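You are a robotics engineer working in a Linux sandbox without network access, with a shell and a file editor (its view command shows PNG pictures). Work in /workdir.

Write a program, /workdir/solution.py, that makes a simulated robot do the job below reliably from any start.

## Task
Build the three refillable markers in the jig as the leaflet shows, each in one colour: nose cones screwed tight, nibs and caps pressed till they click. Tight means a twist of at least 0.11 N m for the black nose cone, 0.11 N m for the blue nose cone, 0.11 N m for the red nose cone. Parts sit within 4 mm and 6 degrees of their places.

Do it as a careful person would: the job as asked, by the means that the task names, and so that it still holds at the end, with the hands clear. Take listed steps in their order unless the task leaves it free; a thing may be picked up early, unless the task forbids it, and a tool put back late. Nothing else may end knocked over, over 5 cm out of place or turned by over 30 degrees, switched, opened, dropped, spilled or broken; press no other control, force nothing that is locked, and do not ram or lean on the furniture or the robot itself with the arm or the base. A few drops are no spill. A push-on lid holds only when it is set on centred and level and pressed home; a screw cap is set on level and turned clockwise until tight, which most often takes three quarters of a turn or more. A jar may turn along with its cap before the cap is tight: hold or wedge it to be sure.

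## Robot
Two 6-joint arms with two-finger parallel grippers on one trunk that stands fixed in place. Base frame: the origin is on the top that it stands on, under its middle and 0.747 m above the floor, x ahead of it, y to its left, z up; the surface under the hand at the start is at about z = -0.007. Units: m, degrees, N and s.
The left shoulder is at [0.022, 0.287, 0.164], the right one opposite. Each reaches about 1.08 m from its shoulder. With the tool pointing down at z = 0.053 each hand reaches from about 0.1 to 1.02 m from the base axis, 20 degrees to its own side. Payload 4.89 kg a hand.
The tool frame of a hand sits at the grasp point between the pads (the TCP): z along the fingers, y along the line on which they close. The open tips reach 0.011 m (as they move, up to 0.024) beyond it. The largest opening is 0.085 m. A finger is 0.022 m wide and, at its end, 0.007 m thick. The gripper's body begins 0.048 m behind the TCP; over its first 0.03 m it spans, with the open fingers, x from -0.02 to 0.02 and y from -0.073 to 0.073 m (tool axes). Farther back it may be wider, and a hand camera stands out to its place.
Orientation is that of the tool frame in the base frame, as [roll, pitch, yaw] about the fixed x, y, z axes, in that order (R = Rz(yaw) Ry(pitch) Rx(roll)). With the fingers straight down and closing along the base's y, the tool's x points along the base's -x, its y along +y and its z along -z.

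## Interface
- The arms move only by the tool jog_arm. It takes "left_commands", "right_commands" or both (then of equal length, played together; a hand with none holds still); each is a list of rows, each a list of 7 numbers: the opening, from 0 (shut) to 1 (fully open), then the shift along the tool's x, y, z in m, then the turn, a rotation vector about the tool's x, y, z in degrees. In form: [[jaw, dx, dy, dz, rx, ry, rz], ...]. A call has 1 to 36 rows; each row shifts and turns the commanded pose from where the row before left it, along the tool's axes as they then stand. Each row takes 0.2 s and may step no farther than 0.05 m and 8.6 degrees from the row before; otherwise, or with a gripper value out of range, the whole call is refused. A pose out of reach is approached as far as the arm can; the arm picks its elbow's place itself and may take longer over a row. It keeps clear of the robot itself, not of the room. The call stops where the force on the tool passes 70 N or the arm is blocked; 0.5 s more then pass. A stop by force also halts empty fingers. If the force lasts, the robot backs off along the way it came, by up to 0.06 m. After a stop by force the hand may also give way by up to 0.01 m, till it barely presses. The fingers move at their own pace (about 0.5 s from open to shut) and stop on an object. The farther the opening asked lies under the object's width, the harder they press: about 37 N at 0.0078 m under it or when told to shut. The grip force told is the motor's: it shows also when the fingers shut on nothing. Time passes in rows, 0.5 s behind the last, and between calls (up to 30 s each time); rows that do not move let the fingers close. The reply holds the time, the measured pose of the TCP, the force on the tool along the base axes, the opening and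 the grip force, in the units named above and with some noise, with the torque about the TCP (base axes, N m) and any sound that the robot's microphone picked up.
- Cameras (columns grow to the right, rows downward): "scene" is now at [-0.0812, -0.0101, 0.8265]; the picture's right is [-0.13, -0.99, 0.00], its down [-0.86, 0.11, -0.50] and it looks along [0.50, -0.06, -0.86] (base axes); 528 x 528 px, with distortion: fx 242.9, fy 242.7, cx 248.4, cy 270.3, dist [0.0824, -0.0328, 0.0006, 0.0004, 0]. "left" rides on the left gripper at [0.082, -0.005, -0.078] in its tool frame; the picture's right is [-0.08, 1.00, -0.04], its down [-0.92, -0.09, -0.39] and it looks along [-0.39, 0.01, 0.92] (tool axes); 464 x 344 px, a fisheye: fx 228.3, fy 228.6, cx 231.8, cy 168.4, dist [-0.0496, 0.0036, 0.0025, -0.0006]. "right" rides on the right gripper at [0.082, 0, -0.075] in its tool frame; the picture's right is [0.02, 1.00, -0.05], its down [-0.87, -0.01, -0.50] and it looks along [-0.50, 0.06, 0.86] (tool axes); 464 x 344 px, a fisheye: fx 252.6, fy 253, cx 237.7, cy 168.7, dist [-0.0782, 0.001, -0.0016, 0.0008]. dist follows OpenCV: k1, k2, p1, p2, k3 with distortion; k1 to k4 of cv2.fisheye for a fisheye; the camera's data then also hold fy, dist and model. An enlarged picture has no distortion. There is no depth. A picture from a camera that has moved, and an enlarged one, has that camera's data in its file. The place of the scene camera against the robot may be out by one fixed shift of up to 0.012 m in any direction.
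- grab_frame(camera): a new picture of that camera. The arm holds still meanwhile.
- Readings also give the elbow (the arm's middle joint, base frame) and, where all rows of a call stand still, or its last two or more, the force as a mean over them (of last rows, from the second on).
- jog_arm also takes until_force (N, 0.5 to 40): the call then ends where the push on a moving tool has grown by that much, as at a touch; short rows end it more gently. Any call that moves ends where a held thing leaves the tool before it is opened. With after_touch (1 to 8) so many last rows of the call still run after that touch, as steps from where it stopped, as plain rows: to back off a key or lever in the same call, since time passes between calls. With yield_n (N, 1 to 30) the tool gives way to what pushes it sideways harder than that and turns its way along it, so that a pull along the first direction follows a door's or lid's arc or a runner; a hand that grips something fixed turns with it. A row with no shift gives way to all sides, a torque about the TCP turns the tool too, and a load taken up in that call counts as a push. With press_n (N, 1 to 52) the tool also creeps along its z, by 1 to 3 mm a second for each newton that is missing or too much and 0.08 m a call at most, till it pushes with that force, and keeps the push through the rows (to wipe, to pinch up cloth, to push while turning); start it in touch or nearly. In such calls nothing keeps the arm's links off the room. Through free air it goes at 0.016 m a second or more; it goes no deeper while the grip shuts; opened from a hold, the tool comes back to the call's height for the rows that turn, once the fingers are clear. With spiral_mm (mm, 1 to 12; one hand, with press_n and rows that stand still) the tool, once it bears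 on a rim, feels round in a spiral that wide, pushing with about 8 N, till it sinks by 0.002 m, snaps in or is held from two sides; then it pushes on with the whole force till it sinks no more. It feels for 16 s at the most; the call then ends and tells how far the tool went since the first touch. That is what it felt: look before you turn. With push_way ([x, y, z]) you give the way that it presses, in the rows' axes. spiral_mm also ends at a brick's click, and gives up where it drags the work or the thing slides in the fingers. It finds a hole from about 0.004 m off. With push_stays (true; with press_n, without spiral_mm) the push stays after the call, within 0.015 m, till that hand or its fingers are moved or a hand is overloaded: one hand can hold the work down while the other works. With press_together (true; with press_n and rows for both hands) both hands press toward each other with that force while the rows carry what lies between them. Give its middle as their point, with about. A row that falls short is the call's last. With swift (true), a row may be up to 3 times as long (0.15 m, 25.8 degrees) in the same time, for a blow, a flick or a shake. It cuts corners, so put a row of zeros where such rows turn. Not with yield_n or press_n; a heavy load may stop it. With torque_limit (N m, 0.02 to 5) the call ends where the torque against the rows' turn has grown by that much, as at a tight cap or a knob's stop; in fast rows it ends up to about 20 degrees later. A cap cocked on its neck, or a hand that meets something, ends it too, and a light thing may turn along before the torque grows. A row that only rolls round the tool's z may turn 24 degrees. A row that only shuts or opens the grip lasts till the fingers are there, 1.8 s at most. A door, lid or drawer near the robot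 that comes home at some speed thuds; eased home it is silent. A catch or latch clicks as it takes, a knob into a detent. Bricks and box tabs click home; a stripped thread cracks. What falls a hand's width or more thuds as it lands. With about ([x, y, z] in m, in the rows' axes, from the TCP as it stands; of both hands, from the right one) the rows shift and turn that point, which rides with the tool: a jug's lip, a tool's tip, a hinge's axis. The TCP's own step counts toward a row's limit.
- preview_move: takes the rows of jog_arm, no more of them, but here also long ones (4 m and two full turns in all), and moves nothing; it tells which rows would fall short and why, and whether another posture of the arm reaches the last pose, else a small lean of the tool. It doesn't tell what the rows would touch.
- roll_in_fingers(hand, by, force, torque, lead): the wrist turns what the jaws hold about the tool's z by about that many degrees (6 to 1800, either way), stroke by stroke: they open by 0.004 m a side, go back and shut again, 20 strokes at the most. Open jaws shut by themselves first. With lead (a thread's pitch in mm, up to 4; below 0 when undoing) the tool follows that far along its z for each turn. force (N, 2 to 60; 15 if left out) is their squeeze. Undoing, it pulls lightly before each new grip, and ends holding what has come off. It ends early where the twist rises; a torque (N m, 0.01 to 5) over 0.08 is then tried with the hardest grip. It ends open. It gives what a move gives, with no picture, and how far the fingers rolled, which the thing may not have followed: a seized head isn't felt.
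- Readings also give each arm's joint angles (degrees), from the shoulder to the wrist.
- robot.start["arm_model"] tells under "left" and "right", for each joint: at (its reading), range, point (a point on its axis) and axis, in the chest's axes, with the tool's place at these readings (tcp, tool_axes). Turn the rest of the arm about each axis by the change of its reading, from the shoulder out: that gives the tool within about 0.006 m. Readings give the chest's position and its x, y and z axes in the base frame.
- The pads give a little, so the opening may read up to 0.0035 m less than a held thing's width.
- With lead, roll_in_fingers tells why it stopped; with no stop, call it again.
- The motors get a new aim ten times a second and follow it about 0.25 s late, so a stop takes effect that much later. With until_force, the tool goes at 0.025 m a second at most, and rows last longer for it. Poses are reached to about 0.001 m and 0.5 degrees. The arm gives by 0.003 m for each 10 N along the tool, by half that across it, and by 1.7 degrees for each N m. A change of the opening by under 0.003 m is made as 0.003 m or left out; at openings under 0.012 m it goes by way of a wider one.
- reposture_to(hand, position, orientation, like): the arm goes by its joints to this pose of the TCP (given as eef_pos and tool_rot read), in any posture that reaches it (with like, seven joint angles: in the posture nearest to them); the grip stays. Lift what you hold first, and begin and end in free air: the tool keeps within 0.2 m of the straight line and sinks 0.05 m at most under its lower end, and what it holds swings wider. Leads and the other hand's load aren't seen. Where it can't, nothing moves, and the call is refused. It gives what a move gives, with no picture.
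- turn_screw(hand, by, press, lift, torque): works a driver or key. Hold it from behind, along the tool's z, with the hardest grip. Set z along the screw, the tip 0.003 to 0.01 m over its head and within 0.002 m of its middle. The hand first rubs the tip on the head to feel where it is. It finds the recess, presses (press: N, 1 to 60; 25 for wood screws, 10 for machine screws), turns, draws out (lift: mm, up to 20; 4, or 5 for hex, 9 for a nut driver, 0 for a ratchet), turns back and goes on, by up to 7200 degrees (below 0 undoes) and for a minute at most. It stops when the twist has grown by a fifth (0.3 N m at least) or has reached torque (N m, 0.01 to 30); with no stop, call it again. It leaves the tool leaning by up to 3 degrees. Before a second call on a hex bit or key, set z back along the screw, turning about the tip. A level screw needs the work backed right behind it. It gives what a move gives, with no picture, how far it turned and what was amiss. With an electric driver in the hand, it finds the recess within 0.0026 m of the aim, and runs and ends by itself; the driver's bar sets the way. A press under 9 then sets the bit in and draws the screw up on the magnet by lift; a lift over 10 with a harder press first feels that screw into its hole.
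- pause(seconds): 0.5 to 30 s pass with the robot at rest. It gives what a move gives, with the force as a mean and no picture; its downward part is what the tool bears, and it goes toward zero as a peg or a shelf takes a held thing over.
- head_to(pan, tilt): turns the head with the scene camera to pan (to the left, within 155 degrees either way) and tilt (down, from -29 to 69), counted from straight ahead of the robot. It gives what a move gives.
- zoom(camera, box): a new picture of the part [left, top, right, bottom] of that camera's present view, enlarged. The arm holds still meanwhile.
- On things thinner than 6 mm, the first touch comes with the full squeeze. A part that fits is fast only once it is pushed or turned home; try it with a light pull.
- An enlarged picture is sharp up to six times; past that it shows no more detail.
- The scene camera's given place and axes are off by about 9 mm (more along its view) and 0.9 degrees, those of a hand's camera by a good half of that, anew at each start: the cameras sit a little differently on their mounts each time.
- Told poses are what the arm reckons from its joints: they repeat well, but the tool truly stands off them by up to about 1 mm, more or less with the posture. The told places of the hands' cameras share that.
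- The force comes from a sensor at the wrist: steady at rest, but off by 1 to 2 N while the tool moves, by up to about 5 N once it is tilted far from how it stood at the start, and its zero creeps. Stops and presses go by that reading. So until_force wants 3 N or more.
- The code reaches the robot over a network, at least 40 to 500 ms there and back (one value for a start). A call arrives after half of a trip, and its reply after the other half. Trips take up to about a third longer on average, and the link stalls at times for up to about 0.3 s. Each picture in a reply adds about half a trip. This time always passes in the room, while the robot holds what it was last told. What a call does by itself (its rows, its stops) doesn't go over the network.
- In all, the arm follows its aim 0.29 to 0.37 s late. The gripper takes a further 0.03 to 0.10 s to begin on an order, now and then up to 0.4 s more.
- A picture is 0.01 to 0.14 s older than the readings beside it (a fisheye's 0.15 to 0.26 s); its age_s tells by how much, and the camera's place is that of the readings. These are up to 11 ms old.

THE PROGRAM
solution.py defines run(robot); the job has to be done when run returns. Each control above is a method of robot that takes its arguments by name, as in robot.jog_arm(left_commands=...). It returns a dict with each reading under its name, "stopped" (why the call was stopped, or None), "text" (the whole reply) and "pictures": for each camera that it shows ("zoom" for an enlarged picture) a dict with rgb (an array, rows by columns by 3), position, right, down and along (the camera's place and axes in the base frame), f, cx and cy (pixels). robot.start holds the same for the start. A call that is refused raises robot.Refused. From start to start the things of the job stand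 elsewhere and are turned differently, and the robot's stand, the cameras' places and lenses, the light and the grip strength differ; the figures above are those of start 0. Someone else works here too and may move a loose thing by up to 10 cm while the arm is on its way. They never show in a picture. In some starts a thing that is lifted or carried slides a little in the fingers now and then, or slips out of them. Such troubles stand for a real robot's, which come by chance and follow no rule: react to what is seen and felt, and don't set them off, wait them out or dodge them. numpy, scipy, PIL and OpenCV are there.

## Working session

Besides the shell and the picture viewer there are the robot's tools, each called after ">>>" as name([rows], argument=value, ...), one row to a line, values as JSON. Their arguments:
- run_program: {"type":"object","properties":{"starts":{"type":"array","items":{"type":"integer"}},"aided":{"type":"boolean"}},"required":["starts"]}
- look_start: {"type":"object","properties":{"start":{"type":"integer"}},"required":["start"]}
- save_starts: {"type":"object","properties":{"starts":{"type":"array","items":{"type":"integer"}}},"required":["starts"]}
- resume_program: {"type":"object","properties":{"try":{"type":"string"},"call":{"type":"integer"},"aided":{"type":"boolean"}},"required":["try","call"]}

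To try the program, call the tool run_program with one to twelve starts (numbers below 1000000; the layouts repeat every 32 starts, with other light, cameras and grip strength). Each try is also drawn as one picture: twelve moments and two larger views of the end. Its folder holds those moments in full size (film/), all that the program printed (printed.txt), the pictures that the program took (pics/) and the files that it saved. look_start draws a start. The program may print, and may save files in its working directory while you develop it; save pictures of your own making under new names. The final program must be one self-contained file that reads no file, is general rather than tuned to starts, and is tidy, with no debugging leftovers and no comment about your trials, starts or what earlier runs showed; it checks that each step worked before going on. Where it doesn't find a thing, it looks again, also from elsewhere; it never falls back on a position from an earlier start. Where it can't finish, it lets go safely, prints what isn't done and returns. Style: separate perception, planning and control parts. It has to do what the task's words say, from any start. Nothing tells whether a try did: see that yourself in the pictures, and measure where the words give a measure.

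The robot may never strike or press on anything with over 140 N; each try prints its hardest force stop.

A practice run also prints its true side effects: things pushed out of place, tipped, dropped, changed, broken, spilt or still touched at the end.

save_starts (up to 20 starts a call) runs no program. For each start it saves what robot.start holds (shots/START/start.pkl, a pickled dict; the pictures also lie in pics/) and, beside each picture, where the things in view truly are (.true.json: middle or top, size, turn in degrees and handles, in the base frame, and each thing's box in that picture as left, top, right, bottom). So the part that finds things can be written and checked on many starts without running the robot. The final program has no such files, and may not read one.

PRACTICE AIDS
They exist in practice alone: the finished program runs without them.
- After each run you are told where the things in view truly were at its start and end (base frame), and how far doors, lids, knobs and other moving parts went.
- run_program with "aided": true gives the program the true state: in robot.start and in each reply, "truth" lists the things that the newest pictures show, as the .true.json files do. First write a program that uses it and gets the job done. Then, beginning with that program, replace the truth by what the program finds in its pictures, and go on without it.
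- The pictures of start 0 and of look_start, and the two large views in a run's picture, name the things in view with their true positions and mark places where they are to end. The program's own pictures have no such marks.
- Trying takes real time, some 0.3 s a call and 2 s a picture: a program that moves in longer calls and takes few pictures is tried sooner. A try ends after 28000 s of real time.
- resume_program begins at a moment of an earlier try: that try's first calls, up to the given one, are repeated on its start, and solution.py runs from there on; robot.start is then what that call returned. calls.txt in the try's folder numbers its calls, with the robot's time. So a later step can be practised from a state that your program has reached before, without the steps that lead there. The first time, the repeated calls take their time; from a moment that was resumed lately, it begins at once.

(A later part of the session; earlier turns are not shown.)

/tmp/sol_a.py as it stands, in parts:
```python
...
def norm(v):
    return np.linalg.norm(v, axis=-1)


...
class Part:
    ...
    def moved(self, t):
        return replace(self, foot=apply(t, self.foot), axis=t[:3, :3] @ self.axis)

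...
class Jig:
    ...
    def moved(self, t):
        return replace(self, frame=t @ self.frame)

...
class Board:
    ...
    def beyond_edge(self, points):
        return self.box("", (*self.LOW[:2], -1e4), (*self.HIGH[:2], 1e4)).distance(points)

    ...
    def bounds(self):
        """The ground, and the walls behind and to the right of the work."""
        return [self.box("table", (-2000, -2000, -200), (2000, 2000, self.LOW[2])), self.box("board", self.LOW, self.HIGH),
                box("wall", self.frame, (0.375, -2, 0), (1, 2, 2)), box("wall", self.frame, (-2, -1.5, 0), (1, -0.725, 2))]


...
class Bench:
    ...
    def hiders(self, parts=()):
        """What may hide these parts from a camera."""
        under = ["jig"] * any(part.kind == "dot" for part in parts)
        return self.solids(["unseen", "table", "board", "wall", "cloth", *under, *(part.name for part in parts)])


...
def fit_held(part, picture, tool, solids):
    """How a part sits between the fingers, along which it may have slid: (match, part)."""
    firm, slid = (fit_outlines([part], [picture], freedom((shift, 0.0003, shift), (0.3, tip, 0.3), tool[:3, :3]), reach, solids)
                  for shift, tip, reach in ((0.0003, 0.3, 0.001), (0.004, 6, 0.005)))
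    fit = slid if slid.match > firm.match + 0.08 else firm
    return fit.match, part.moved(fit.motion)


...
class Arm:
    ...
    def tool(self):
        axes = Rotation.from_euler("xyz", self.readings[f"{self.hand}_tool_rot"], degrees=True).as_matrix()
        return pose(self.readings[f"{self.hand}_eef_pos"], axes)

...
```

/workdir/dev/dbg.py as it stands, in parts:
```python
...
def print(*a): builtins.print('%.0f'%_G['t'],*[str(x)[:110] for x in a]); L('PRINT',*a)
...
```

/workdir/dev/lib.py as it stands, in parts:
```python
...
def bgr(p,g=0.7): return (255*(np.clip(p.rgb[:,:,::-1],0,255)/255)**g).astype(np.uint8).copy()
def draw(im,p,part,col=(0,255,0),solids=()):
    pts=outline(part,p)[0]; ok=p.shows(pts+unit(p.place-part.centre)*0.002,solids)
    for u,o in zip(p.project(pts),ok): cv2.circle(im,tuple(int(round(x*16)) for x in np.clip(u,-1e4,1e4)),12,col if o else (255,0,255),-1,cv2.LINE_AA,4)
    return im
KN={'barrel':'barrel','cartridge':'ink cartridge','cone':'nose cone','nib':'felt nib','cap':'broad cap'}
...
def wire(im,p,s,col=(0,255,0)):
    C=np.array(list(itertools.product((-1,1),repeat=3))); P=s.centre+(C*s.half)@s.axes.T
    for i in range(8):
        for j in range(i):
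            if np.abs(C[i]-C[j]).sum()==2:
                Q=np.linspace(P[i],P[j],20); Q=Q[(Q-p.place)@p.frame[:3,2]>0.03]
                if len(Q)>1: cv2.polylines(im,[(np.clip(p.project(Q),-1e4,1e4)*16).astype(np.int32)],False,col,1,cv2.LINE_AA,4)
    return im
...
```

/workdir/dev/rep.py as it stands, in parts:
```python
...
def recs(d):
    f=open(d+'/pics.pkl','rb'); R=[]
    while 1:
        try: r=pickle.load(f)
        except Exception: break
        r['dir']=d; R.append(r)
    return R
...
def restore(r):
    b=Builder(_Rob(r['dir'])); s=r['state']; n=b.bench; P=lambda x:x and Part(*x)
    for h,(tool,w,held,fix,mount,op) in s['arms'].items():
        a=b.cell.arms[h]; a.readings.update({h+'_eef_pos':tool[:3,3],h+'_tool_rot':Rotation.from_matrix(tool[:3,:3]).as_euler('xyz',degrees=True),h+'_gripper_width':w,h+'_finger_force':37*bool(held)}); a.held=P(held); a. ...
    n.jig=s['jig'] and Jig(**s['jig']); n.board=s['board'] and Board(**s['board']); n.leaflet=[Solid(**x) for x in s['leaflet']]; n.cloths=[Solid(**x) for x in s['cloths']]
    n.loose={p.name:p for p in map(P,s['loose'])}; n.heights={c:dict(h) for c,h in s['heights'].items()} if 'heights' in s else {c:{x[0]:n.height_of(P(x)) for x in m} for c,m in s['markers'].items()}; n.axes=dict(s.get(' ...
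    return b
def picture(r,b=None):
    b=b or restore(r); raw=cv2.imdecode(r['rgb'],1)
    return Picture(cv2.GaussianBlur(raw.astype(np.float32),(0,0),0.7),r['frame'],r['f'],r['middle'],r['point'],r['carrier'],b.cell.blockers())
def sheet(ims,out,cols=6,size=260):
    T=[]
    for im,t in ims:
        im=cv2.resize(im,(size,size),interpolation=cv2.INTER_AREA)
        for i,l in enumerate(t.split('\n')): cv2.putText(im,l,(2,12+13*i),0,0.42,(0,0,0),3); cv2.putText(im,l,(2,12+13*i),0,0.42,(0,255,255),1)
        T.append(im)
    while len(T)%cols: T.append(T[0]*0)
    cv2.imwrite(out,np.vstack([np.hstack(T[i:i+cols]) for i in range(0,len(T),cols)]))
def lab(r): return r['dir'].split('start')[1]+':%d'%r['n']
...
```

>>> run_program(starts=[1,3,4,6,7,8,9,10,11,13,19,22], aided=true)

```text
start 1: the program ran to its end; ended at 1509 s after 666 calls; force stops 0; side effects: none; picture: runs/031_start1/film.png
truly, at the start (base frame, m): black barrel middle [0.261, 0.273, 0.019], turned 94.0 degrees; black ink cartridge middle [0.404, 0.345, 0.054], turned -145.0 degrees; blue barrel middle [0.257, 0.335, 0.019], turned -86.0 degrees; blue ink cartridge middle [0.412, 0.221, 0.054], turned -109.0 degrees; red barrel middle [0.265, 0.211, 0.019], turned -86.0 degrees; red ink cartridge middle [0.408, 0.283, 0.054], turned 118.0 degrees; black nose cone middle [0.498, -0.31, 0.013], turned -109.0 degrees; black felt nib middle [0.278, -0.34, -0.004], turned 167.0 degrees; black broad cap middle [0.405, -0.11, 0.013], turned 123.0 degrees; blue nose cone middle [0.287, 0.107, 0.013], turned -173.0 degrees; blue felt nib middle [0.425, 0.121, 0.004], turned -69.0 degrees; blue broad cap middle [0.438, -0.334, 0.004], turned 99.0 degrees; red nose cone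 middle [0.47, -0.036, 0.013], turned 2.0 degrees; red felt nib middle [0.503, -0.249, 0.004], turned 44.0 degrees; red broad cap middle [0.334, -0.266, 0.013], turned 72.0 degrees; refillable marker leaflet middle [0.616, 0.269, 0.123], turned -86.0 degrees
truly, at the end (base frame, m): black barrel middle [0.378, 0.114, 0.054], turned -95.0 degrees; black ink cartridge middle [0.378, 0.113, 0.063], turned 149.0 degrees; blue barrel middle [0.383, 0.038, 0.054], turned 132.0 degrees; blue ink cartridge middle [0.384, 0.038, 0.063], turned -147.0 degrees; red barrel middle [0.388, -0.038, 0.054], turned 129.0 degrees; red ink cartridge middle [0.388, -0.039, 0.063], turned 66.0 degrees; black nose cone middle [0.378, 0.114, 0.112], turned 138.0 degrees; black felt nib middle [0.278, -0.34, -0.004], turned 167.0 degrees; black broad cap middle [0.407, -0.108, 0.013], turned 68.0 degrees; blue nose cone middle [0.383, 0.038, 0.112], turned 45.0 degrees; blue felt nib middle [0.383, 0.038, 0.134], turned -9.0 degrees; blue broad cap middle [0.383, 0.038, 0.138], turned -25.0 degrees; red nose cone middle [0.388, -0.038, 0.112], turned -22.0 degrees; red felt nib middle [0.388, -0.038, 0.134], turned -8.0 degrees; red broad cap middle [0.388, -0.038, 0.138], turned -71.0 degrees
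1188 black nib: the fingers cannot get at it
1196 black nib: the fingers cannot get at it
1254 black nib: the fingers cannot get at it
1262 black nib: the fingers cannot get at it
1273 black nib: the fingers cannot get at it
1341 black nib: the fingers cannot get at it
1351 black nib: the fingers cannot get at it
1509 Not done: black nib, black cap

start 3: the program ran to its end; ended at 1708 s after 759 calls; force stops 0; side effects: none; picture: runs/031_start3/film.png
truly, at the start (base frame, m): black barrel middle [0.263, 0.299, 0.025], turned -92.0 degrees; black ink cartridge middle [0.413, 0.231, 0.062], turned 53.0 degrees; blue barrel middle [0.259, 0.171, 0.025], turned 88.0 degrees; blue ink cartridge middle [0.412, 0.167, 0.062], turned 95.0 degrees; red barrel middle [0.261, 0.235, 0.025], turned -92.0 degrees; red ink cartridge middle [0.415, 0.295, 0.062], turned 163.0 degrees; black nose cone middle [0.271, -0.106, 0.02], turned 76.0 degrees; black felt nib middle [0.192, -0.216, 0.01], turned 84.0 degrees; black broad cap middle [0.435, 0.132, 0.019], turned -173.0 degrees; blue nose cone middle [0.201, -0.322, 0.02], turned 38.0 degrees; blue felt nib middle [0.477, -0.078, 0.01], turned -175.0 degrees; blue broad cap middle [0.471, -0.225, 0.019], turned 153.0 degrees; red nose cone middle [0.271, -0.328, 0.02], turned 109.0 degrees; red felt nib middle [0.229, -0.209, 0.01], turned -175.0 degrees; red broad cap middle [0.269, -0.033, 0.019], turned 45.0 degrees; refillable marker leaflet middle [0.623, 0.175, 0.129], turned -92.0 degrees
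truly, at the end (base frame, m): black barrel middle [0.366, 0.062, 0.062], turned -111.0 degrees; black ink cartridge middle [0.366, 0.062, 0.071], turned 20.0 degrees; blue barrel middle [0.364, -0.017, 0.062], turned 162.0 degrees; blue ink cartridge middle [0.364, -0.017, 0.071], turned 53.0 degrees; red barrel middle [0.362, -0.095, 0.062], turned 114.0 degrees; red ink cartridge middle [0.362, -0.096, 0.071], turned -29.0 degrees; black nose cone middle [0.366, 0.062, 0.121], turned 69.0 degrees; black felt nib middle [0.366, 0.062, 0.144], turned -49.0 degrees; black broad cap middle [0.366, 0.062, 0.149], turned 25.0 degrees; blue nose cone middle [0.364, -0.017, 0.121], turned -25.0 degrees; blue felt nib middle [0.364, -0.017, 0.144], turned -113.0 degrees; blue broad cap middle [0.364, -0.017, 0.149], turned 20.0 degrees; red nose cone middle [0.362, -0.095, 0.121], turned 1.0 degrees; red felt nib middle [0.362, -0.095, 0.144], turned -29.0 degrees; red broad cap middle [0.362, -0.095, 0.149], turned -60.0 degrees
379 red cartridge: it did not go in
1234 blue nib: it did not go in
1708 All three markers are built.

start 4: the program ran to its end; ended at 1489 s after 715 calls; force stops 0; side effects: none; picture: runs/031_start4/film.png
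truly, at the start (base frame, m): black barrel middle [0.192, 0.204, 0.02], turned 101.0 degrees; black ink cartridge middle [0.322, 0.291, 0.054], turned -96.0 degrees; blue barrel middle [0.181, 0.264, 0.02], turned -79.0 degrees; blue ink cartridge middle [0.333, 0.232, 0.054], turned -26.0 degrees; red barrel middle [0.204, 0.145, 0.02], turned -79.0 degrees; red ink cartridge middle [0.345, 0.172, 0.054], turned -127.0 degrees; black nose cone middle [0.421, -0.341, 0.014], turned 20.0 degrees; black felt nib middle [0.428, 0.089, 0.005], turned 20.0 degrees; black broad cap middle [0.428, -0.271, 0.014], turned 93.0 degrees; blue nose cone middle [0.295, -0.306, 0.014], turned -37.0 degrees; blue felt nib middle [0.27, -0.105, 0.005], turned 7.0 degrees; blue broad cap middle [0.261, -0.036, 0.014], turned -99.0 degrees; red nose cone middle [0.235, -0.329, 0.014], turned 136.0 degrees; red felt nib middle [0.263, -0.264, 0.005], turned -166.0 degrees; red broad cap middle [0.467, -0.096, 0.014], turned 96.0 degrees; refillable marker leaflet middle [0.534, 0.266, 0.125], turned -81.0 degrees
truly, at the end (base frame, m): black barrel middle [0.325, 0.065, 0.054], turned -85.0 degrees; black ink cartridge middle [0.325, 0.064, 0.063], turned -155.0 degrees; blue barrel middle [0.339, -0.008, 0.054], turned -149.0 degrees; blue ink cartridge middle [0.339, -0.009, 0.063], turned -86.0 degrees; red barrel middle [0.353, -0.081, 0.054], turned -151.0 degrees; red ink cartridge middle [0.354, -0.08, 0.063], turned -174.0 degrees; black nose cone middle [0.325, 0.065, 0.11], turned -55.0 degrees; black felt nib middle [0.325, 0.065, 0.132], turned -132.0 degrees; black broad cap middle [0.325, 0.065, 0.136], turned 36.0 degrees; blue nose cone middle [0.339, -0.008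, 0.11], turned -83.0 degrees; blue felt nib middle [0.339, -0.008, 0.132], turned -23.0 degrees; blue broad cap middle [0.339, -0.008, 0.136], turned 15.0 degrees; red nose cone middle [0.353, -0.081, 0.11], turned 175.0 degrees; red felt nib middle [0.353, -0.081, 0.132], turned 24.0 degrees; red broad cap middle [0.353, -0.081, 0.136], turned -33.0 degrees
1489 All three markers are built.

start 6: the program ran to its end; ended at 1554 s after 714 calls; force stops 0; side effects: none; picture: runs/031_start6/film.png
truly, at the start (base frame, m): black barrel middle [0.146, 0.217, 0.021], turned 104.0 degrees; black ink cartridge middle [0.312, 0.19, 0.059], turned 23.0 degrees; blue barrel middle [0.162, 0.154, 0.021], turned 104.0 degrees; blue ink cartridge middle [0.297, 0.253, 0.059], turned 73.0 degrees; red barrel middle [0.131, 0.28, 0.021], turned 103.0 degrees; red ink cartridge middle [0.282, 0.316, 0.059], turned 108.0 degrees; black nose cone middle [0.388, -0.353, 0.016], turned -166.0 degrees; black felt nib middle [0.337, 0.139, 0.006], turned 173.0 degrees; black broad cap middle [0.477, -0.206, 0.015], turned 117.0 degrees; blue nose cone middle [0.388, 0.007, 0.016], turned -176.0 degrees; blue felt nib middle [0.485, -0.268, 0.006], turned 70.0 degrees; blue broad cap middle [0.296, -0.158, 0.015], turned 174.0 degrees; red nose cone middle [0.421, -0.107, 0.016], turned -24.0 degrees; red felt nib middle [0.388, -0.163, 0.006], turned 159.0 degrees; red broad cap middle [0.244, -0.298, 0.015], turned -97.0 degrees; refillable marker leaflet middle [0.518, 0.223, 0.125], turned -75.0 degrees
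truly, at the end (base frame, m): black barrel middle [0.296, 0.073, 0.059], turned 70.0 degrees; black ink cartridge middle [0.297, 0.072, 0.068], turned 0.0 degrees; blue barrel middle [0.315, -0.005, 0.059], turned 133.0 degrees; blue ink cartridge middle [0.314, -0.005, 0.068], turned 15.0 degrees; red barrel middle [0.333, -0.082, 0.059], turned 171.0 degrees; red ink cartridge middle [0.333, -0.083, 0.068], turned 42.0 degrees; black nose cone middle [0.296, 0.073, 0.119], turned 162.0 degrees; black felt nib middle [0.296, 0.073, 0.142], turned -52.0 degrees; black broad cap middle [0.296, 0.073, 0.147], turned 67.0 degrees; blue nose cone middle [0.315, -0.005, 0.119], turned 112.0 degrees; blue felt nib middle [0.315, -0.005, 0.142], turned -8.0 degrees; blue broad cap middle [0.315, -0.005, 0.147], turned 11.0 degrees; red nose cone middle [0.333, -0.082, 0.119], turned 120.0 degrees; red felt nib middle [0.333, -0.082, 0.142], turned 19.0 degrees; red broad cap middle [0.333, -0.082, 0.147], turned 29.0 degrees
1554 All three markers are built.

start 7: the program ran to its end; ended at 1646 s after 714 calls; force stops 0; side effects: none; picture: runs/031_start7/film.png
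truly, at the start (base frame, m): black barrel middle [0.258, 0.289, 0.023], turned 86.0 degrees; black ink cartridge middle [0.408, 0.34, 0.058], turned -130.0 degrees; blue barrel middle [0.262, 0.35, 0.023], turned -94.0 degrees; blue ink cartridge middle [0.399, 0.218, 0.058], turned 18.0 degrees; red barrel middle [0.254, 0.228, 0.023], turned -94.0 degrees; red ink cartridge middle [0.403, 0.279, 0.058], turned 80.0 degrees; black nose cone middle [0.344, -0.374, 0.009], turned 54.0 degrees; black felt nib middle [0.478, -0.218, 0.0], turned 171.0 degrees; black broad cap middle [0.338, -0.258, 0.017], turned 117.0 degrees; blue nose cone middle [0.119, -0.212, 0.009], turned 160.0 degrees; blue felt nib middle [0.407, 0.097, 0.008], turned -4.0 degrees; blue broad cap middle [0.143, -0.154, 0.013], turned 160.0 degrees; red nose cone middle [0.426, -0.141, 0.018], turned 153.0 degrees; red felt nib middle [0.272, -0.235, 0.008], turned -25.0 degrees; red broad cap middle [0.411, 0.022, 0.017], turned 149.0 degrees; refillable marker leaflet middle [0.61, 0.232, 0.128], turned -93.0 degrees
truly, at the end (base frame, m): black barrel middle [0.352, 0.117, 0.058], turned 76.0 degrees; black ink cartridge middle [0.352, 0.117, 0.067], turned 171.0 degrees; blue barrel middle [0.346, 0.042, 0.058], turned 129.0 degrees; blue ink cartridge middle [0.347, 0.042, 0.067], turned -21.0 degrees; red barrel middle [0.341, -0.033, 0.058], turned 121.0 degrees; red ink cartridge middle [0.341, -0.034, 0.067], turned 17.0 degrees; black nose cone middle [0.352, 0.117, 0.115], turned -78.0 degrees; black felt nib middle [0.352, 0.117, 0.137], turned 124.0 degrees; black broad cap middle [0.352, 0.117, 0.141], turned 8.0 degrees; blue nose cone middle [0.346, 0.042, 0.115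], turned -159.0 degrees; blue felt nib middle [0.346, 0.042, 0.137], turned -34.0 degrees; blue broad cap middle [0.346, 0.042, 0.141], turned -9.0 degrees; red nose cone middle [0.341, -0.033, 0.115], turned 10.0 degrees; red felt nib middle [0.341, -0.033, 0.137], turned -50.0 degrees; red broad cap middle [0.341, -0.033, 0.141], turned 136.0 degrees
1646 All three markers are built.

start 8: the program ran to its end; ended at 1812 s after 767 calls; force stops 0; side effects: none; picture: runs/031_start8/film.png
truly, at the start (base frame, m): black barrel middle [0.278, 0.224, 0.022], turned 89.0 degrees; black ink cartridge middle [0.43, 0.158, 0.059], turned -114.0 degrees; blue barrel middle [0.277, 0.16, 0.022], turned -91.0 degrees; blue ink cartridge middle [0.429, 0.094, 0.059], turned 157.0 degrees; red barrel middle [0.276, 0.096, 0.022], turned -91.0 degrees; red ink cartridge middle [0.431, 0.223, 0.059], turned 126.0 degrees; black nose cone middle [0.454, -0.265, 0.017], turned -52.0 degrees; black felt nib middle [0.315, -0.459, 0.007], turned 14.0 degrees; black broad cap middle [0.419, -0.387, 0.016], turned -32.0 degrees; blue nose cone middle [0.269, -0.458, 0.017], turned -146.0 degrees; blue felt nib middle [0.324, -0.321, 0.007], turned -3.0 degrees; blue broad cap middle [0.629, -0.28, 0.007], turned 15.0 degrees; red nose cone middle [0.206, -0.353, 0.017], turned 3.0 degrees; red felt nib middle [0.385, -0.358, 0.007], turned -10.0 degrees; red broad cap middle [0.257, -0.32, 0.016], turned 39.0 degrees; refillable marker leaflet middle [0.64, 0.104, 0.126], turned -91.0 degrees
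truly, at the end (base frame, m): black barrel middle [0.386, -0.013, 0.059], turned -95.0 degrees; black ink cartridge middle [0.386, -0.013, 0.068], turned -152.0 degrees; blue barrel middle [0.385, -0.092, 0.059], turned -140.0 degrees; blue ink cartridge middle [0.386, -0.092, 0.068], turned 130.0 degrees; red barrel middle [0.384, -0.171, 0.059], turned 120.0 degrees; red ink cartridge middle [0.385, -0.171, 0.068], turned 72.0 degrees; black nose cone middle [0.386, -0.013, 0.119], turned 2.0 degrees; black felt nib middle [0.386, -0.013, 0.141], turned 55.0 degrees; black broad cap middle [0.386, -0.013, 0.146], turned 74.0 degrees; blue nose cone middle [0.385, -0.092, 0.119], turned -37.0 degrees; blue felt nib middle [0.385, -0.092, 0.141], turned -34.0 degrees; blue broad cap middle [0.385, -0.092, 0.146], turned 73.0 degrees; red nose cone middle [0.384, -0.171, 0.119], turned -75.0 degrees; red felt nib middle [0.384, -0.171, 0.141], turned 5.0 degrees; red broad cap middle [0.384, -0.171, 0.146], turned -147.0 degrees
1575 red cap: stopped in row 15 (right hand): the held thing left the tool; the commanded pose is now the measured 
1812 All three markers are built.

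start 9: the program ran to its end; ended at 1690 s after 720 calls; force stops 0; side effects: none; picture: runs/031_start9/film.png
truly, at the start (base frame, m): black barrel middle [0.205, 0.183, 0.021], turned 100.0 degrees; black ink cartridge middle [0.34, 0.272, 0.057], turned 179.0 degrees; blue barrel middle [0.193, 0.245, 0.021], turned 100.0 degrees; blue ink cartridge middle [0.351, 0.21, 0.057], turned 38.0 degrees; red barrel middle [0.182, 0.306, 0.021], turned 100.0 degrees; red ink cartridge middle [0.329, 0.333, 0.057], turned -178.0 degrees; black nose cone middle [0.391, -0.134, 0.015], turned -78.0 degrees; black felt nib middle [0.399, -0.009, 0.006], turned 77.0 degrees; black broad cap middle [0.276, -0.122, 0.015], turned 137.0 degrees; blue nose cone middle [0.233, 0.001, 0.015], turned 132.0 degrees; blue felt nib middle [0.191, -0.185, -0.003], turned -160.0 degrees; blue broad cap middle [0.459, -0.394, 0.006], turned 93.0 degrees; red nose cone middle [0.316, -0.12, 0.015], turned 137.0 degrees; red felt nib middle [0.515, -0.036, -0.003], turned 30.0 degrees; red broad cap middle [0.422, -0.249, 0.015], turned 122.0 degrees; refillable marker leaflet middle [0.558, 0.273, 0.125], turned -80.0 degrees
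truly, at the end (base frame, m): black barrel middle [0.33, 0.099, 0.057], turned -123.0 degrees; black ink cartridge middle [0.33, 0.098, 0.065], turned 132.0 degrees; blue barrel middle [0.343, 0.023, 0.057], turned 175.0 degrees; blue ink cartridge middle [0.344, 0.023, 0.065], turned 0.0 degrees; red barrel middle [0.358, -0.053, 0.057], turned -37.0 degrees; red ink cartridge middle [0.358, -0.053, 0.065], turned 104.0 degrees; black nose cone middle [0.33, 0.099, 0.114], turned 153.0 degrees; black felt nib middle [0.33, 0.099, 0.137], turned -6.0 degrees; black broad cap middle [0.33, 0.099, 0.141], turned 62.0 degrees; blue nose cone middle [0.343, 0.023, 0.114], turned 156.0 degrees; blue broad cap middle [0.343, 0.023, 0.141], turned 83.0 degrees; red nose cone middle [0.358, -0.053, 0.114], turned 151.0 degrees; red felt nib middle [0.358, -0.053, 0.137], turned -45.0 degrees; red broad cap middle [0.358, -0.053, 0.141], turned -75.0 degrees
1689 All three markers are built.

start 10: the program ran to its end; ended at 1424 s after 667 calls; force stops 0; side effects: none; picture: runs/031_start10/film.png
truly, at the start (base frame, m): black barrel middle [0.272, 0.104, 0.024], turned 84.0 degrees; black ink cartridge middle [0.436, 0.217, 0.061], turned 49.0 degrees; blue barrel middle [0.284, 0.232, 0.024], turned -96.0 degrees; blue ink cartridge middle [0.424, 0.089, 0.061], turned 137.0 degrees; red barrel middle [0.278, 0.168, 0.024], turned -96.0 degrees; red ink cartridge middle [0.43, 0.153, 0.061], turned -133.0 degrees; black nose cone middle [0.262, -0.166, 0.019], turned 115.0 degrees; black felt nib middle [0.177, -0.45, 0.009], turned 3.0 degrees; black broad cap middle [0.269, -0.285, 0.018], turned 1.0 degrees; blue nose cone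 middle [0.462, -0.104, 0.019], turned 162.0 degrees; blue felt nib middle [0.464, -0.416, 0.009], turned -7.0 degrees; blue broad cap middle [0.323, -0.444, 0.018], turned -178.0 degrees; red nose cone middle [0.41, -0.365, 0.019], turned 28.0 degrees; red felt nib middle [0.432, -0.164, 0.009], turned 5.0 degrees; red broad cap middle [0.167, -0.314, 0.018], turned 87.0 degrees; refillable marker leaflet middle [0.635, 0.081, 0.128], turned -96.0 degrees
truly, at the end (base frame, m): black barrel middle [0.371, -0.014, 0.061], turned -127.0 degrees; black ink cartridge middle [0.371, -0.015, 0.07], turned -13.0 degrees; blue barrel middle [0.363, -0.093, 0.061], turned 109.0 degrees; blue ink cartridge middle [0.364, -0.094, 0.07], turned 95.0 degrees; red barrel middle [0.355, -0.172, 0.061], turned -152.0 degrees; red ink cartridge middle [0.356, -0.172, 0.07], turned 172.0 degrees; black nose cone middle [0.371, -0.014, 0.12], turned -127.0 degrees; black felt nib middle [0.177, -0.449, 0.009], turned 87.0 degrees; black broad cap middle [0.27, -0.282, 0.018], turned 89.0 degrees; blue nose cone middle [0.363, -0.093, 0.12], turned 124.0 degrees; blue felt nib middle [0.363, -0.093, 0.143], turned -44.0 degrees; blue broad cap middle [0.363, -0.093, 0.148], turned -42.0 degrees; red nose cone middle [0.355, -0.172, 0.12], turned 175.0 degrees; red felt nib middle [0.355, -0.172, 0.143], turned -22.0 degrees; red broad cap middle [0.355, -0.172, 0.148], turned -2.0 degrees
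1098 black nib: the fingers cannot get at it
1111 black nib: the fingers cannot get at it
1164 black nib: the fingers cannot get at it
1175 black nib: the fingers cannot get at it
1184 black nib: the fingers cannot get at it
1245 black nib: the fingers cannot get at it
1252 black nib: the fingers cannot get at it
1424 Not done: black nib, black cap

start 11: the program ran to its end; ended at 1759 s after 798 calls; force stops 0; side effects: none; picture: runs/031_start11/film.png
truly, at the start (base frame, m): black barrel middle [0.253, 0.116, 0.019], turned -94.0 degrees; black ink cartridge middle [0.399, 0.106, 0.055], turned -84.0 degrees; blue barrel middle [0.257, 0.177, 0.019], turned -94.0 degrees; blue ink cartridge middle [0.407, 0.228, 0.055], turned -148.0 degrees; red barrel middle [0.261, 0.238, 0.019], turned 86.0 degrees; red ink cartridge middle [0.403, 0.167, 0.055], turned -103.0 degrees; black nose cone middle [0.253, -0.41, 0.014], turned 161.0 degrees; black felt nib middle [0.366, -0.342, 0.005], turned 122.0 degrees; black broad cap middle [0.455, -0.458, 0.005], turned 89.0 degrees; blue nose cone middle [0.272, -0.284, 0.014], turned 80.0 degrees; blue felt nib middle [0.393, -0.398, 0.005], turned 155.0 degrees; blue broad cap middle [0.366, -0.235, 0.013], turned 28.0 degrees; red nose cone middle [0.27, -0.18, 0.014], turned 76.0 degrees; red felt nib middle [0.262, -0.366, 0.005], turned -67.0 degrees; red broad cap middle [0.438, -0.158, 0.013], turned 154.0 degrees; refillable marker leaflet middle [0.606, 0.097, 0.124], turned -93.0 degrees
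truly, at the end (base frame, m): black barrel middle [0.352, 0.006, 0.055], turned -130.0 degrees; black ink cartridge middle [0.353, 0.006, 0.063], turned -118.0 degrees; blue barrel middle [0.347, -0.069, 0.055], turned 127.0 degrees; blue ink cartridge middle [0.347, -0.07, 0.063], turned -90.0 degrees; red barrel middle [0.342, -0.145, 0.055], turned 145.0 degrees; red ink cartridge middle [0.342, -0.145, 0.063], turned -163.0 degrees; black nose cone middle [0.352, 0.006, 0.112], turned 26.0 degrees; black felt nib middle [0.352, 0.006, 0.133], turned 44.0 degrees; black broad cap middle [0.352, 0.006, 0.138], turned 25.0 degrees; blue nose cone middle [0.347, -0.069, 0.112], turned -144.0 degrees; blue felt nib middle [0.347, -0.069, 0.133], turned -52.0 degrees; blue broad cap middle [0.347, -0.069, 0.138], turned -31.0 degrees; red nose cone middle [0.342, -0.145, 0.112], turned 57.0 degrees; red broad cap middle [0.342, -0.145, 0.138], turned -73.0 degrees
411 blue cartridge: it did not go in
580 red cone: the red cone is no longer where it was
1688 black cap: the black cap does not sit well in the fingers
1759 All three markers are built.

start 13: the program ran to its end; ended at 2020 s after 857 calls; force stops 0; side effects: none; picture: runs/031_start13/film.png
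truly, at the start (base frame, m): black barrel middle [0.178, 0.161, 0.021], turned 101.0 degrees; black ink cartridge middle [0.296, 0.309, 0.056], turned -148.0 degrees; blue barrel middle [0.166, 0.221, 0.021], turned -79.0 degrees; blue ink cartridge middle [0.32, 0.19, 0.056], turned 45.0 degrees; red barrel middle [0.154, 0.28, 0.021], turned 101.0 degrees; red ink cartridge middle [0.308, 0.249, 0.056], turned 173.0 degrees; black nose cone middle [0.252, -0.395, 0.008], turned 150.0 degrees; black felt nib middle [0.443, -0.183, 0.007], turned -167.0 degrees; black broad cap middle [0.216, -0.334, 0.015], turned 100.0 degrees; blue nose cone middle [0.25, -0.242, 0.016], turned 21.0 degrees; blue felt nib middle [0.262, -0.285, 0.007], turned 127.0 degrees; blue broad cap middle [0.405, -0.061, 0.016], turned 86.0 degrees; red nose cone middle [0.36, -0.413, 0.008], turned 91.0 degrees; red felt nib middle [0.474, -0.341, -0.001], turned -80.0 degrees; red broad cap middle [0.412, 0.165, 0.015], turned 89.0 degrees; duster middle [0.404, -0.524, 0.013], its own corners [[0.331, -0.586, -0.003], [0.31, -0.487, -0.003], [0.491, -0.45, -0.003], [0.44, -0.638, -0.002]], 30% lying open
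truly, at the end (base frame, m): black barrel middle [0.3, 0.082, 0.056], turned 73.0 degrees; black ink cartridge middle [0.3, 0.082, 0.065], turned 145.0 degrees; blue barrel middle [0.315, 0.01, 0.056], turned -137.0 degrees; blue ink cartridge middle [0.315, 0.009, 0.065], turned -7.0 degrees; red barrel middle [0.331, -0.063, 0.056], turned 162.0 degrees; red ink cartridge middle [0.33, -0.064, 0.065], turned 104.0 degrees; black nose cone middle [0.3, 0.082, 0.113], turned -179.0 degrees; black felt nib middle [0.3, 0.082, 0.134], turned 142.0 degrees; black broad cap middle [0.3, 0.082, 0.138], turned 70.0 degrees; blue nose cone middle [0.315, 0.01, 0.113], turned 154.0 degrees; blue felt nib middle [0.315, 0.01, 0.134], turned 6.0 degrees; blue broad cap middle [0.315, 0.01, 0.138], turned 16.0 degrees; red nose cone middle [0.331, -0.063, 0.113], turned -135.0 degrees; red felt nib middle [0.331, -0.063, 0.134], turned 45.0 degrees; red broad cap middle [0.331, -0.063, 0.138], turned 27.0 degrees
1428 red nib: the red nib is no longer where it was
1585 black nib: the black nib does not sit well in the fingers
2020 All three markers are built.

start 19: the program ran to its end; ended at 1594 s after 678 calls; force stops 0; side effects: none; picture: runs/031_start19/film.png
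truly, at the start (base frame, m): black barrel middle [0.148, 0.219, 0.02], turned 101.0 degrees; black ink cartridge middle [0.309, 0.186, 0.057], turned 36.0 degrees; blue barrel middle [0.166, 0.159, 0.02], turned 101.0 degrees; blue ink cartridge middle [0.284, 0.311, 0.057], turned 49.0 degrees; red barrel middle [0.135, 0.282, 0.02], turned 101.0 degrees; red ink cartridge middle [0.297, 0.249, 0.057], turned 60.0 degrees; black nose cone middle [0.221, -0.461, 0.006], turned 82.0 degrees; black felt nib middle [0.445, -0.1, 0.005], turned 97.0 degrees; black broad cap middle [0.424, -0.201, 0.014], turned -163.0 degrees; blue nose cone middle [0.081, 0.044, 0.006], turned -139.0 degrees; blue felt nib middle [0.44, -0.066, 0.005], turned -130.0 degrees; blue broad cap middle [0.238, -0.169, 0.014], turned 113.0 degrees; red nose cone middle [0.253, -0.255, 0.015], turned -113.0 degrees; red felt nib middle [0.332, -0.141, 0.005], turned 155.0 degrees; red broad cap middle [0.443, -0.355, 0.014], turned -170.0 degrees; refillable marker leaflet middle [0.514, 0.244, 0.124], turned -79.0 degrees
truly, at the end (base frame, m): black barrel middle [0.286, 0.073, 0.057], turned 41.0 degrees; black ink cartridge middle [0.286, 0.072, 0.066], turned -6.0 degrees; blue barrel middle [0.301, -0.004, 0.057], turned 64.0 degrees; blue ink cartridge middle [0.301, -0.005, 0.066], turned -5.0 degrees; red barrel middle [0.316, -0.081, 0.057], turned 176.0 degrees; red ink cartridge middle [0.316, -0.082, 0.066], turned 6.0 degrees; black nose cone middle [0.286, 0.073, 0.116], turned -13.0 degrees; black felt nib middle [0.438, 0.012, -0.004], turned 12.0 degrees; black broad cap middle [0.424, -0.202, 0.014], turned -160.0 degrees; blue nose cone middle [0.301, -0.004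, 0.116], turned -22.0 degrees; blue felt nib middle [0.301, -0.004, 0.139], turned -27.0 degrees; blue broad cap middle [0.301, -0.004, 0.143], turned -175.0 degrees; red nose cone middle [0.316, -0.081, 0.116], turned 13.0 degrees; red felt nib middle [0.316, -0.081, 0.139], turned 101.0 degrees; red broad cap middle [0.316, -0.081, 0.143], turned 16.0 degrees
1089 red nib: the red nib is no longer where it was
1188 black nib: stopped in row 21 (right hand): the held thing left the tool; the commanded pose is now the measure
1291 black nib: the fingers cannot get at it
1345 black nib: the fingers cannot get at it
1356 black nib: the fingers cannot get at it
1366 black nib: the fingers cannot get at it
1427 black nib: the fingers cannot get at it
1437 black nib: the fingers cannot get at it
1594 Not done: black nib, black cap

start 22: the program ran to its end; ended at 1580 s after 752 calls; force stops 0; side effects: none; picture: runs/031_start22/film.png
truly, at the start (base frame, m): black barrel middle [0.201, 0.218, 0.026], turned 97.0 degrees; black ink cartridge middle [0.349, 0.237, 0.062], turned -58.0 degrees; blue barrel middle [0.209, 0.156, 0.026], turned -81.0 degrees; blue ink cartridge middle [0.358, 0.175, 0.062], turned -80.0 degrees; red barrel middle [0.193, 0.28, 0.026], turned 97.0 degrees; red ink cartridge middle [0.341, 0.3, 0.062], turned -101.0 degrees; black nose cone middle [0.286, -0.152, 0.02], turned -166.0 degrees; black felt nib middle [0.25, 0.022, 0.011], turned 142.0 degrees; black broad cap middle [0.212, -0.25, 0.02], turned -89.0 degrees; blue nose cone middle [0.253, -0.377, 0.02], turned 39.0 degrees; blue felt nib middle [0.249, -0.278, 0.011], turned 100.0 degrees; blue broad cap middle [0.449, -0.127, 0.02], turned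 -130.0 degrees; red nose cone middle [0.555, -0.287, 0.012], turned -5.0 degrees; red felt nib middle [0.471, -0.387, 0.002], turned 95.0 degrees; red broad cap middle [0.404, -0.166, 0.02], turned -93.0 degrees; refillable marker leaflet middle [0.566, 0.219, 0.13], turned -83.0 degrees
truly, at the end (base frame, m): black barrel middle [0.33, 0.064, 0.062], turned -80.0 degrees; black ink cartridge middle [0.33, 0.064, 0.071], turned -96.0 degrees; blue barrel middle [0.34, -0.012, 0.062], turned 121.0 degrees; blue ink cartridge middle [0.34, -0.013, 0.071], turned -125.0 degrees; red barrel middle [0.35, -0.089, 0.062], turned 147.0 degrees; red ink cartridge middle [0.35, -0.09, 0.071], turned -161.0 degrees; black nose cone middle [0.33, 0.064, 0.12], turned 124.0 degrees; black felt nib middle [0.33, 0.064, 0.142], turned 45.0 degrees; black broad cap middle [0.33, 0.064, 0.147], turned 85.0 degrees; blue nose cone middle [0.34, -0.012, 0.12], turned 47.0 degrees; blue felt nib middle [0.34, -0.012, 0.142], turned -34.0 degrees; blue broad cap middle [0.34, -0.012, 0.147], turned 1.0 degrees; red nose cone middle [0.35, -0.089, 0.12], turned -117.0 degrees; red felt nib middle [0.35, -0.089, 0.142], turned -104.0 degrees; red broad cap middle [0.35, -0.089, 0.147], turned -20.0 degrees
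1352 black cap: stopped in row 4 (right hand): the held thing left the tool; the commanded pose is now the measured
1426 black cap: it did not go in
1580 All three markers are built.
```

```bash
cd /workdir && export OMP_NUM_THREADS=1 && cat > /tmp/t13.py <<'E'
exec(open('/workdir/dev/rep.py').read())
ims=[]
for s in (1,10,19):
    R=recs('/workdir/runs/031_start%d'%s); S=[r for r in R if r['tag']=='inspect' and r['state']['job']==('nib','black')][-2:]
    for r in S:
        b=restore(r); p=picture(r,b); im=bgr(p); part=b.bench.loose['black nib']; draw(im,p,part); wire(im,p,b.bench.board.bounds()[1],(0,0,255)); ims.append((im,lab(r)))
    print(s,part.centre,part.axis,b.bench.board.beyond_edge(np.array([part.foot,part.top]))-part.radius)
for d in sorted(glob.glob('/workdir/runs/031_*')):
  for r in recs(d):
    if r['tag']=='see_held':
        b=restore(r); a=b.cell.arms[r['cam']]; h=a.held.moved(a.tool); t=r['truth'].get(h.colour+' '+KN[h.kind]); p=picture(r,b); sc,q=fit_held(h,p,a.tool,b.bench.hiders())
        if t is None or max(norm(h.centre-t['centre']),norm(q.centre-t['centre']))>0.002 or abs(t['tilt']-q.lean)>2 or sc<0.5:
            if t: print(lab(r),'#%d'%r['call'],h.name,'true shift(tool)',((t['centre']-h.centre)@a.tool[:3,:3]*1000).round(1),'world',((t['centre']-h.centre)*1000).round(1),'tilt',t['tilt'],'fit %.2f'%sc,((q.centre-h.centre)@a.tool[:3,:3]*1000).round(1),round(q.lean,1))
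            ims.append((draw(draw(bgr(p),p,h,(0,0,255)),p,q),lab(r)))
sheet(ims,'v/a.png',6,260)
E
python3 /tmp/t13.py
```

```text
1 [ 0.2782 -0.3396 -0.0042] [-0.9771  0.2126 -0.0002] [ 0.0086 -0.0005]
10 [ 0.1783 -0.449   0.0086] [ 0.9982 -0.0597  0.0071] [-0.0079 -0.0091]
19 [ 0.4383  0.0129 -0.0041] [-0.2038  0.979   0.0007] [-0.001  -0.0014]
1:145 #648 blue cap true shift(tool) [ 0.1 -0.1  0.4] world [-0.4 -0.1 -0.1] tilt 1 fit 0.69 [ 1.5 -0.1 -1.9] 1.0
10:40 #111 black barrel true shift(tool) [0.1 0.3 0.2] world [ 0.2 -0.3 -0. ] tilt 0 fit 0.83 [-1.3 -0.1 -1.3] 2.7
11:66 #239 blue cartridge true shift(tool) [-0.4 -0.1  0.7] world [-0.2  0.5 -0.6] tilt 179 fit 0.98 [ 0.2 -0.2  0.2] 0.4
11:126 #658 black nib true shift(tool) [-0.3 -0.1 -1.5] world [ 0.9  1.3 -0.1] tilt 1 fit 0.66 [-1.5  0.1  0.2] 0.7
11:147 #759 black cap true shift(tool) [-0.2 -0.2  0.6] world [ 0.1 -0.5 -0.5] tilt 1 fit 0.30 [-0.1  0.1 -0.1] 0.4
13:123 #724 black nib true shift(tool) [ 0.8  0.2 -0.6] world [-0.7 -0.3 -0.6] tilt 1 fit 0.88 [-0.4  0.2  1. ] 6.4
19:108 #535 red nib true shift(tool) [ 0.9 -0.9 -0.4] world [-0.6 -0.7  1. ] tilt 1 fit 0.41 [-0.2 -0.2 -0.2] 0.8
22:36 #104 blue barrel true shift(tool) [ 2.6 -0.2 -0.6] world [ 1.   1.5 -2. ] tilt 1 fit 0.89 [ 1.8 -0.3 -0.1] 0.8
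22:132 #669 black cap true shift(tool) [-1.   0.1  0.4] world [ 0.2  0.1 -1.1] tilt 180 fit 0.65 [ 0.3 -0.1  0. ] 0.4
3:102 #528 blue nib true shift(tool) [-0.1 -0.7  0.1] world [ 0.3 -0.6  0. ] tilt 1 fit 0.91 [-1.6 -0.4  3.1] 7.6
4:85 #414 black cone true shift(tool) [-1.2  0.2  2.2] world [-1.  -0.9 -2.1] tilt 1 fit 0.80 [-0.1  0.5 -0.1] 0.6
4:112 #593 black nib true shift(tool) [ 1.5 -0.2 -1.3] world [-1.1 -1.1 -1.2] tilt 2 fit 0.78 [-0.4  0.2 -0.2] 1.2
7:27 #57 red barrel true shift(tool) [-0.6  0.3 -1.7] world [1.  0.8 1.3] tilt 1 fit 0.85 [-0.4  0.2  0.3] 0.5
7:34 #83 blue barrel true shift(tool) [-0.5 -0.1 -1.9] world [0.8 1.2 1.4] tilt 0 fit 0.85 [-0.1  0.1  0.4] 0.2
7:44 #132 black barrel true shift(tool) [ 0.7 -0.7 -1.6] world [ 0.9 -0.6  1.6] tilt 0 fit 0.75 [0.2 0.2 5.4] 5.9
8:40 #105 black barrel true shift(tool) [-2.4 -0.2 -0.8] world [-2.  -0.2 -1.5] tilt 1 fit 0.74 [-4.2  0.3 -1.9] 1.3
8:78 #356 blue cone true shift(tool) [0.1 0.4 1.9] world [-1.5  1.  -0.8] tilt 3 fit 0.84 [1.7 0.4 0.4] 1.9
```

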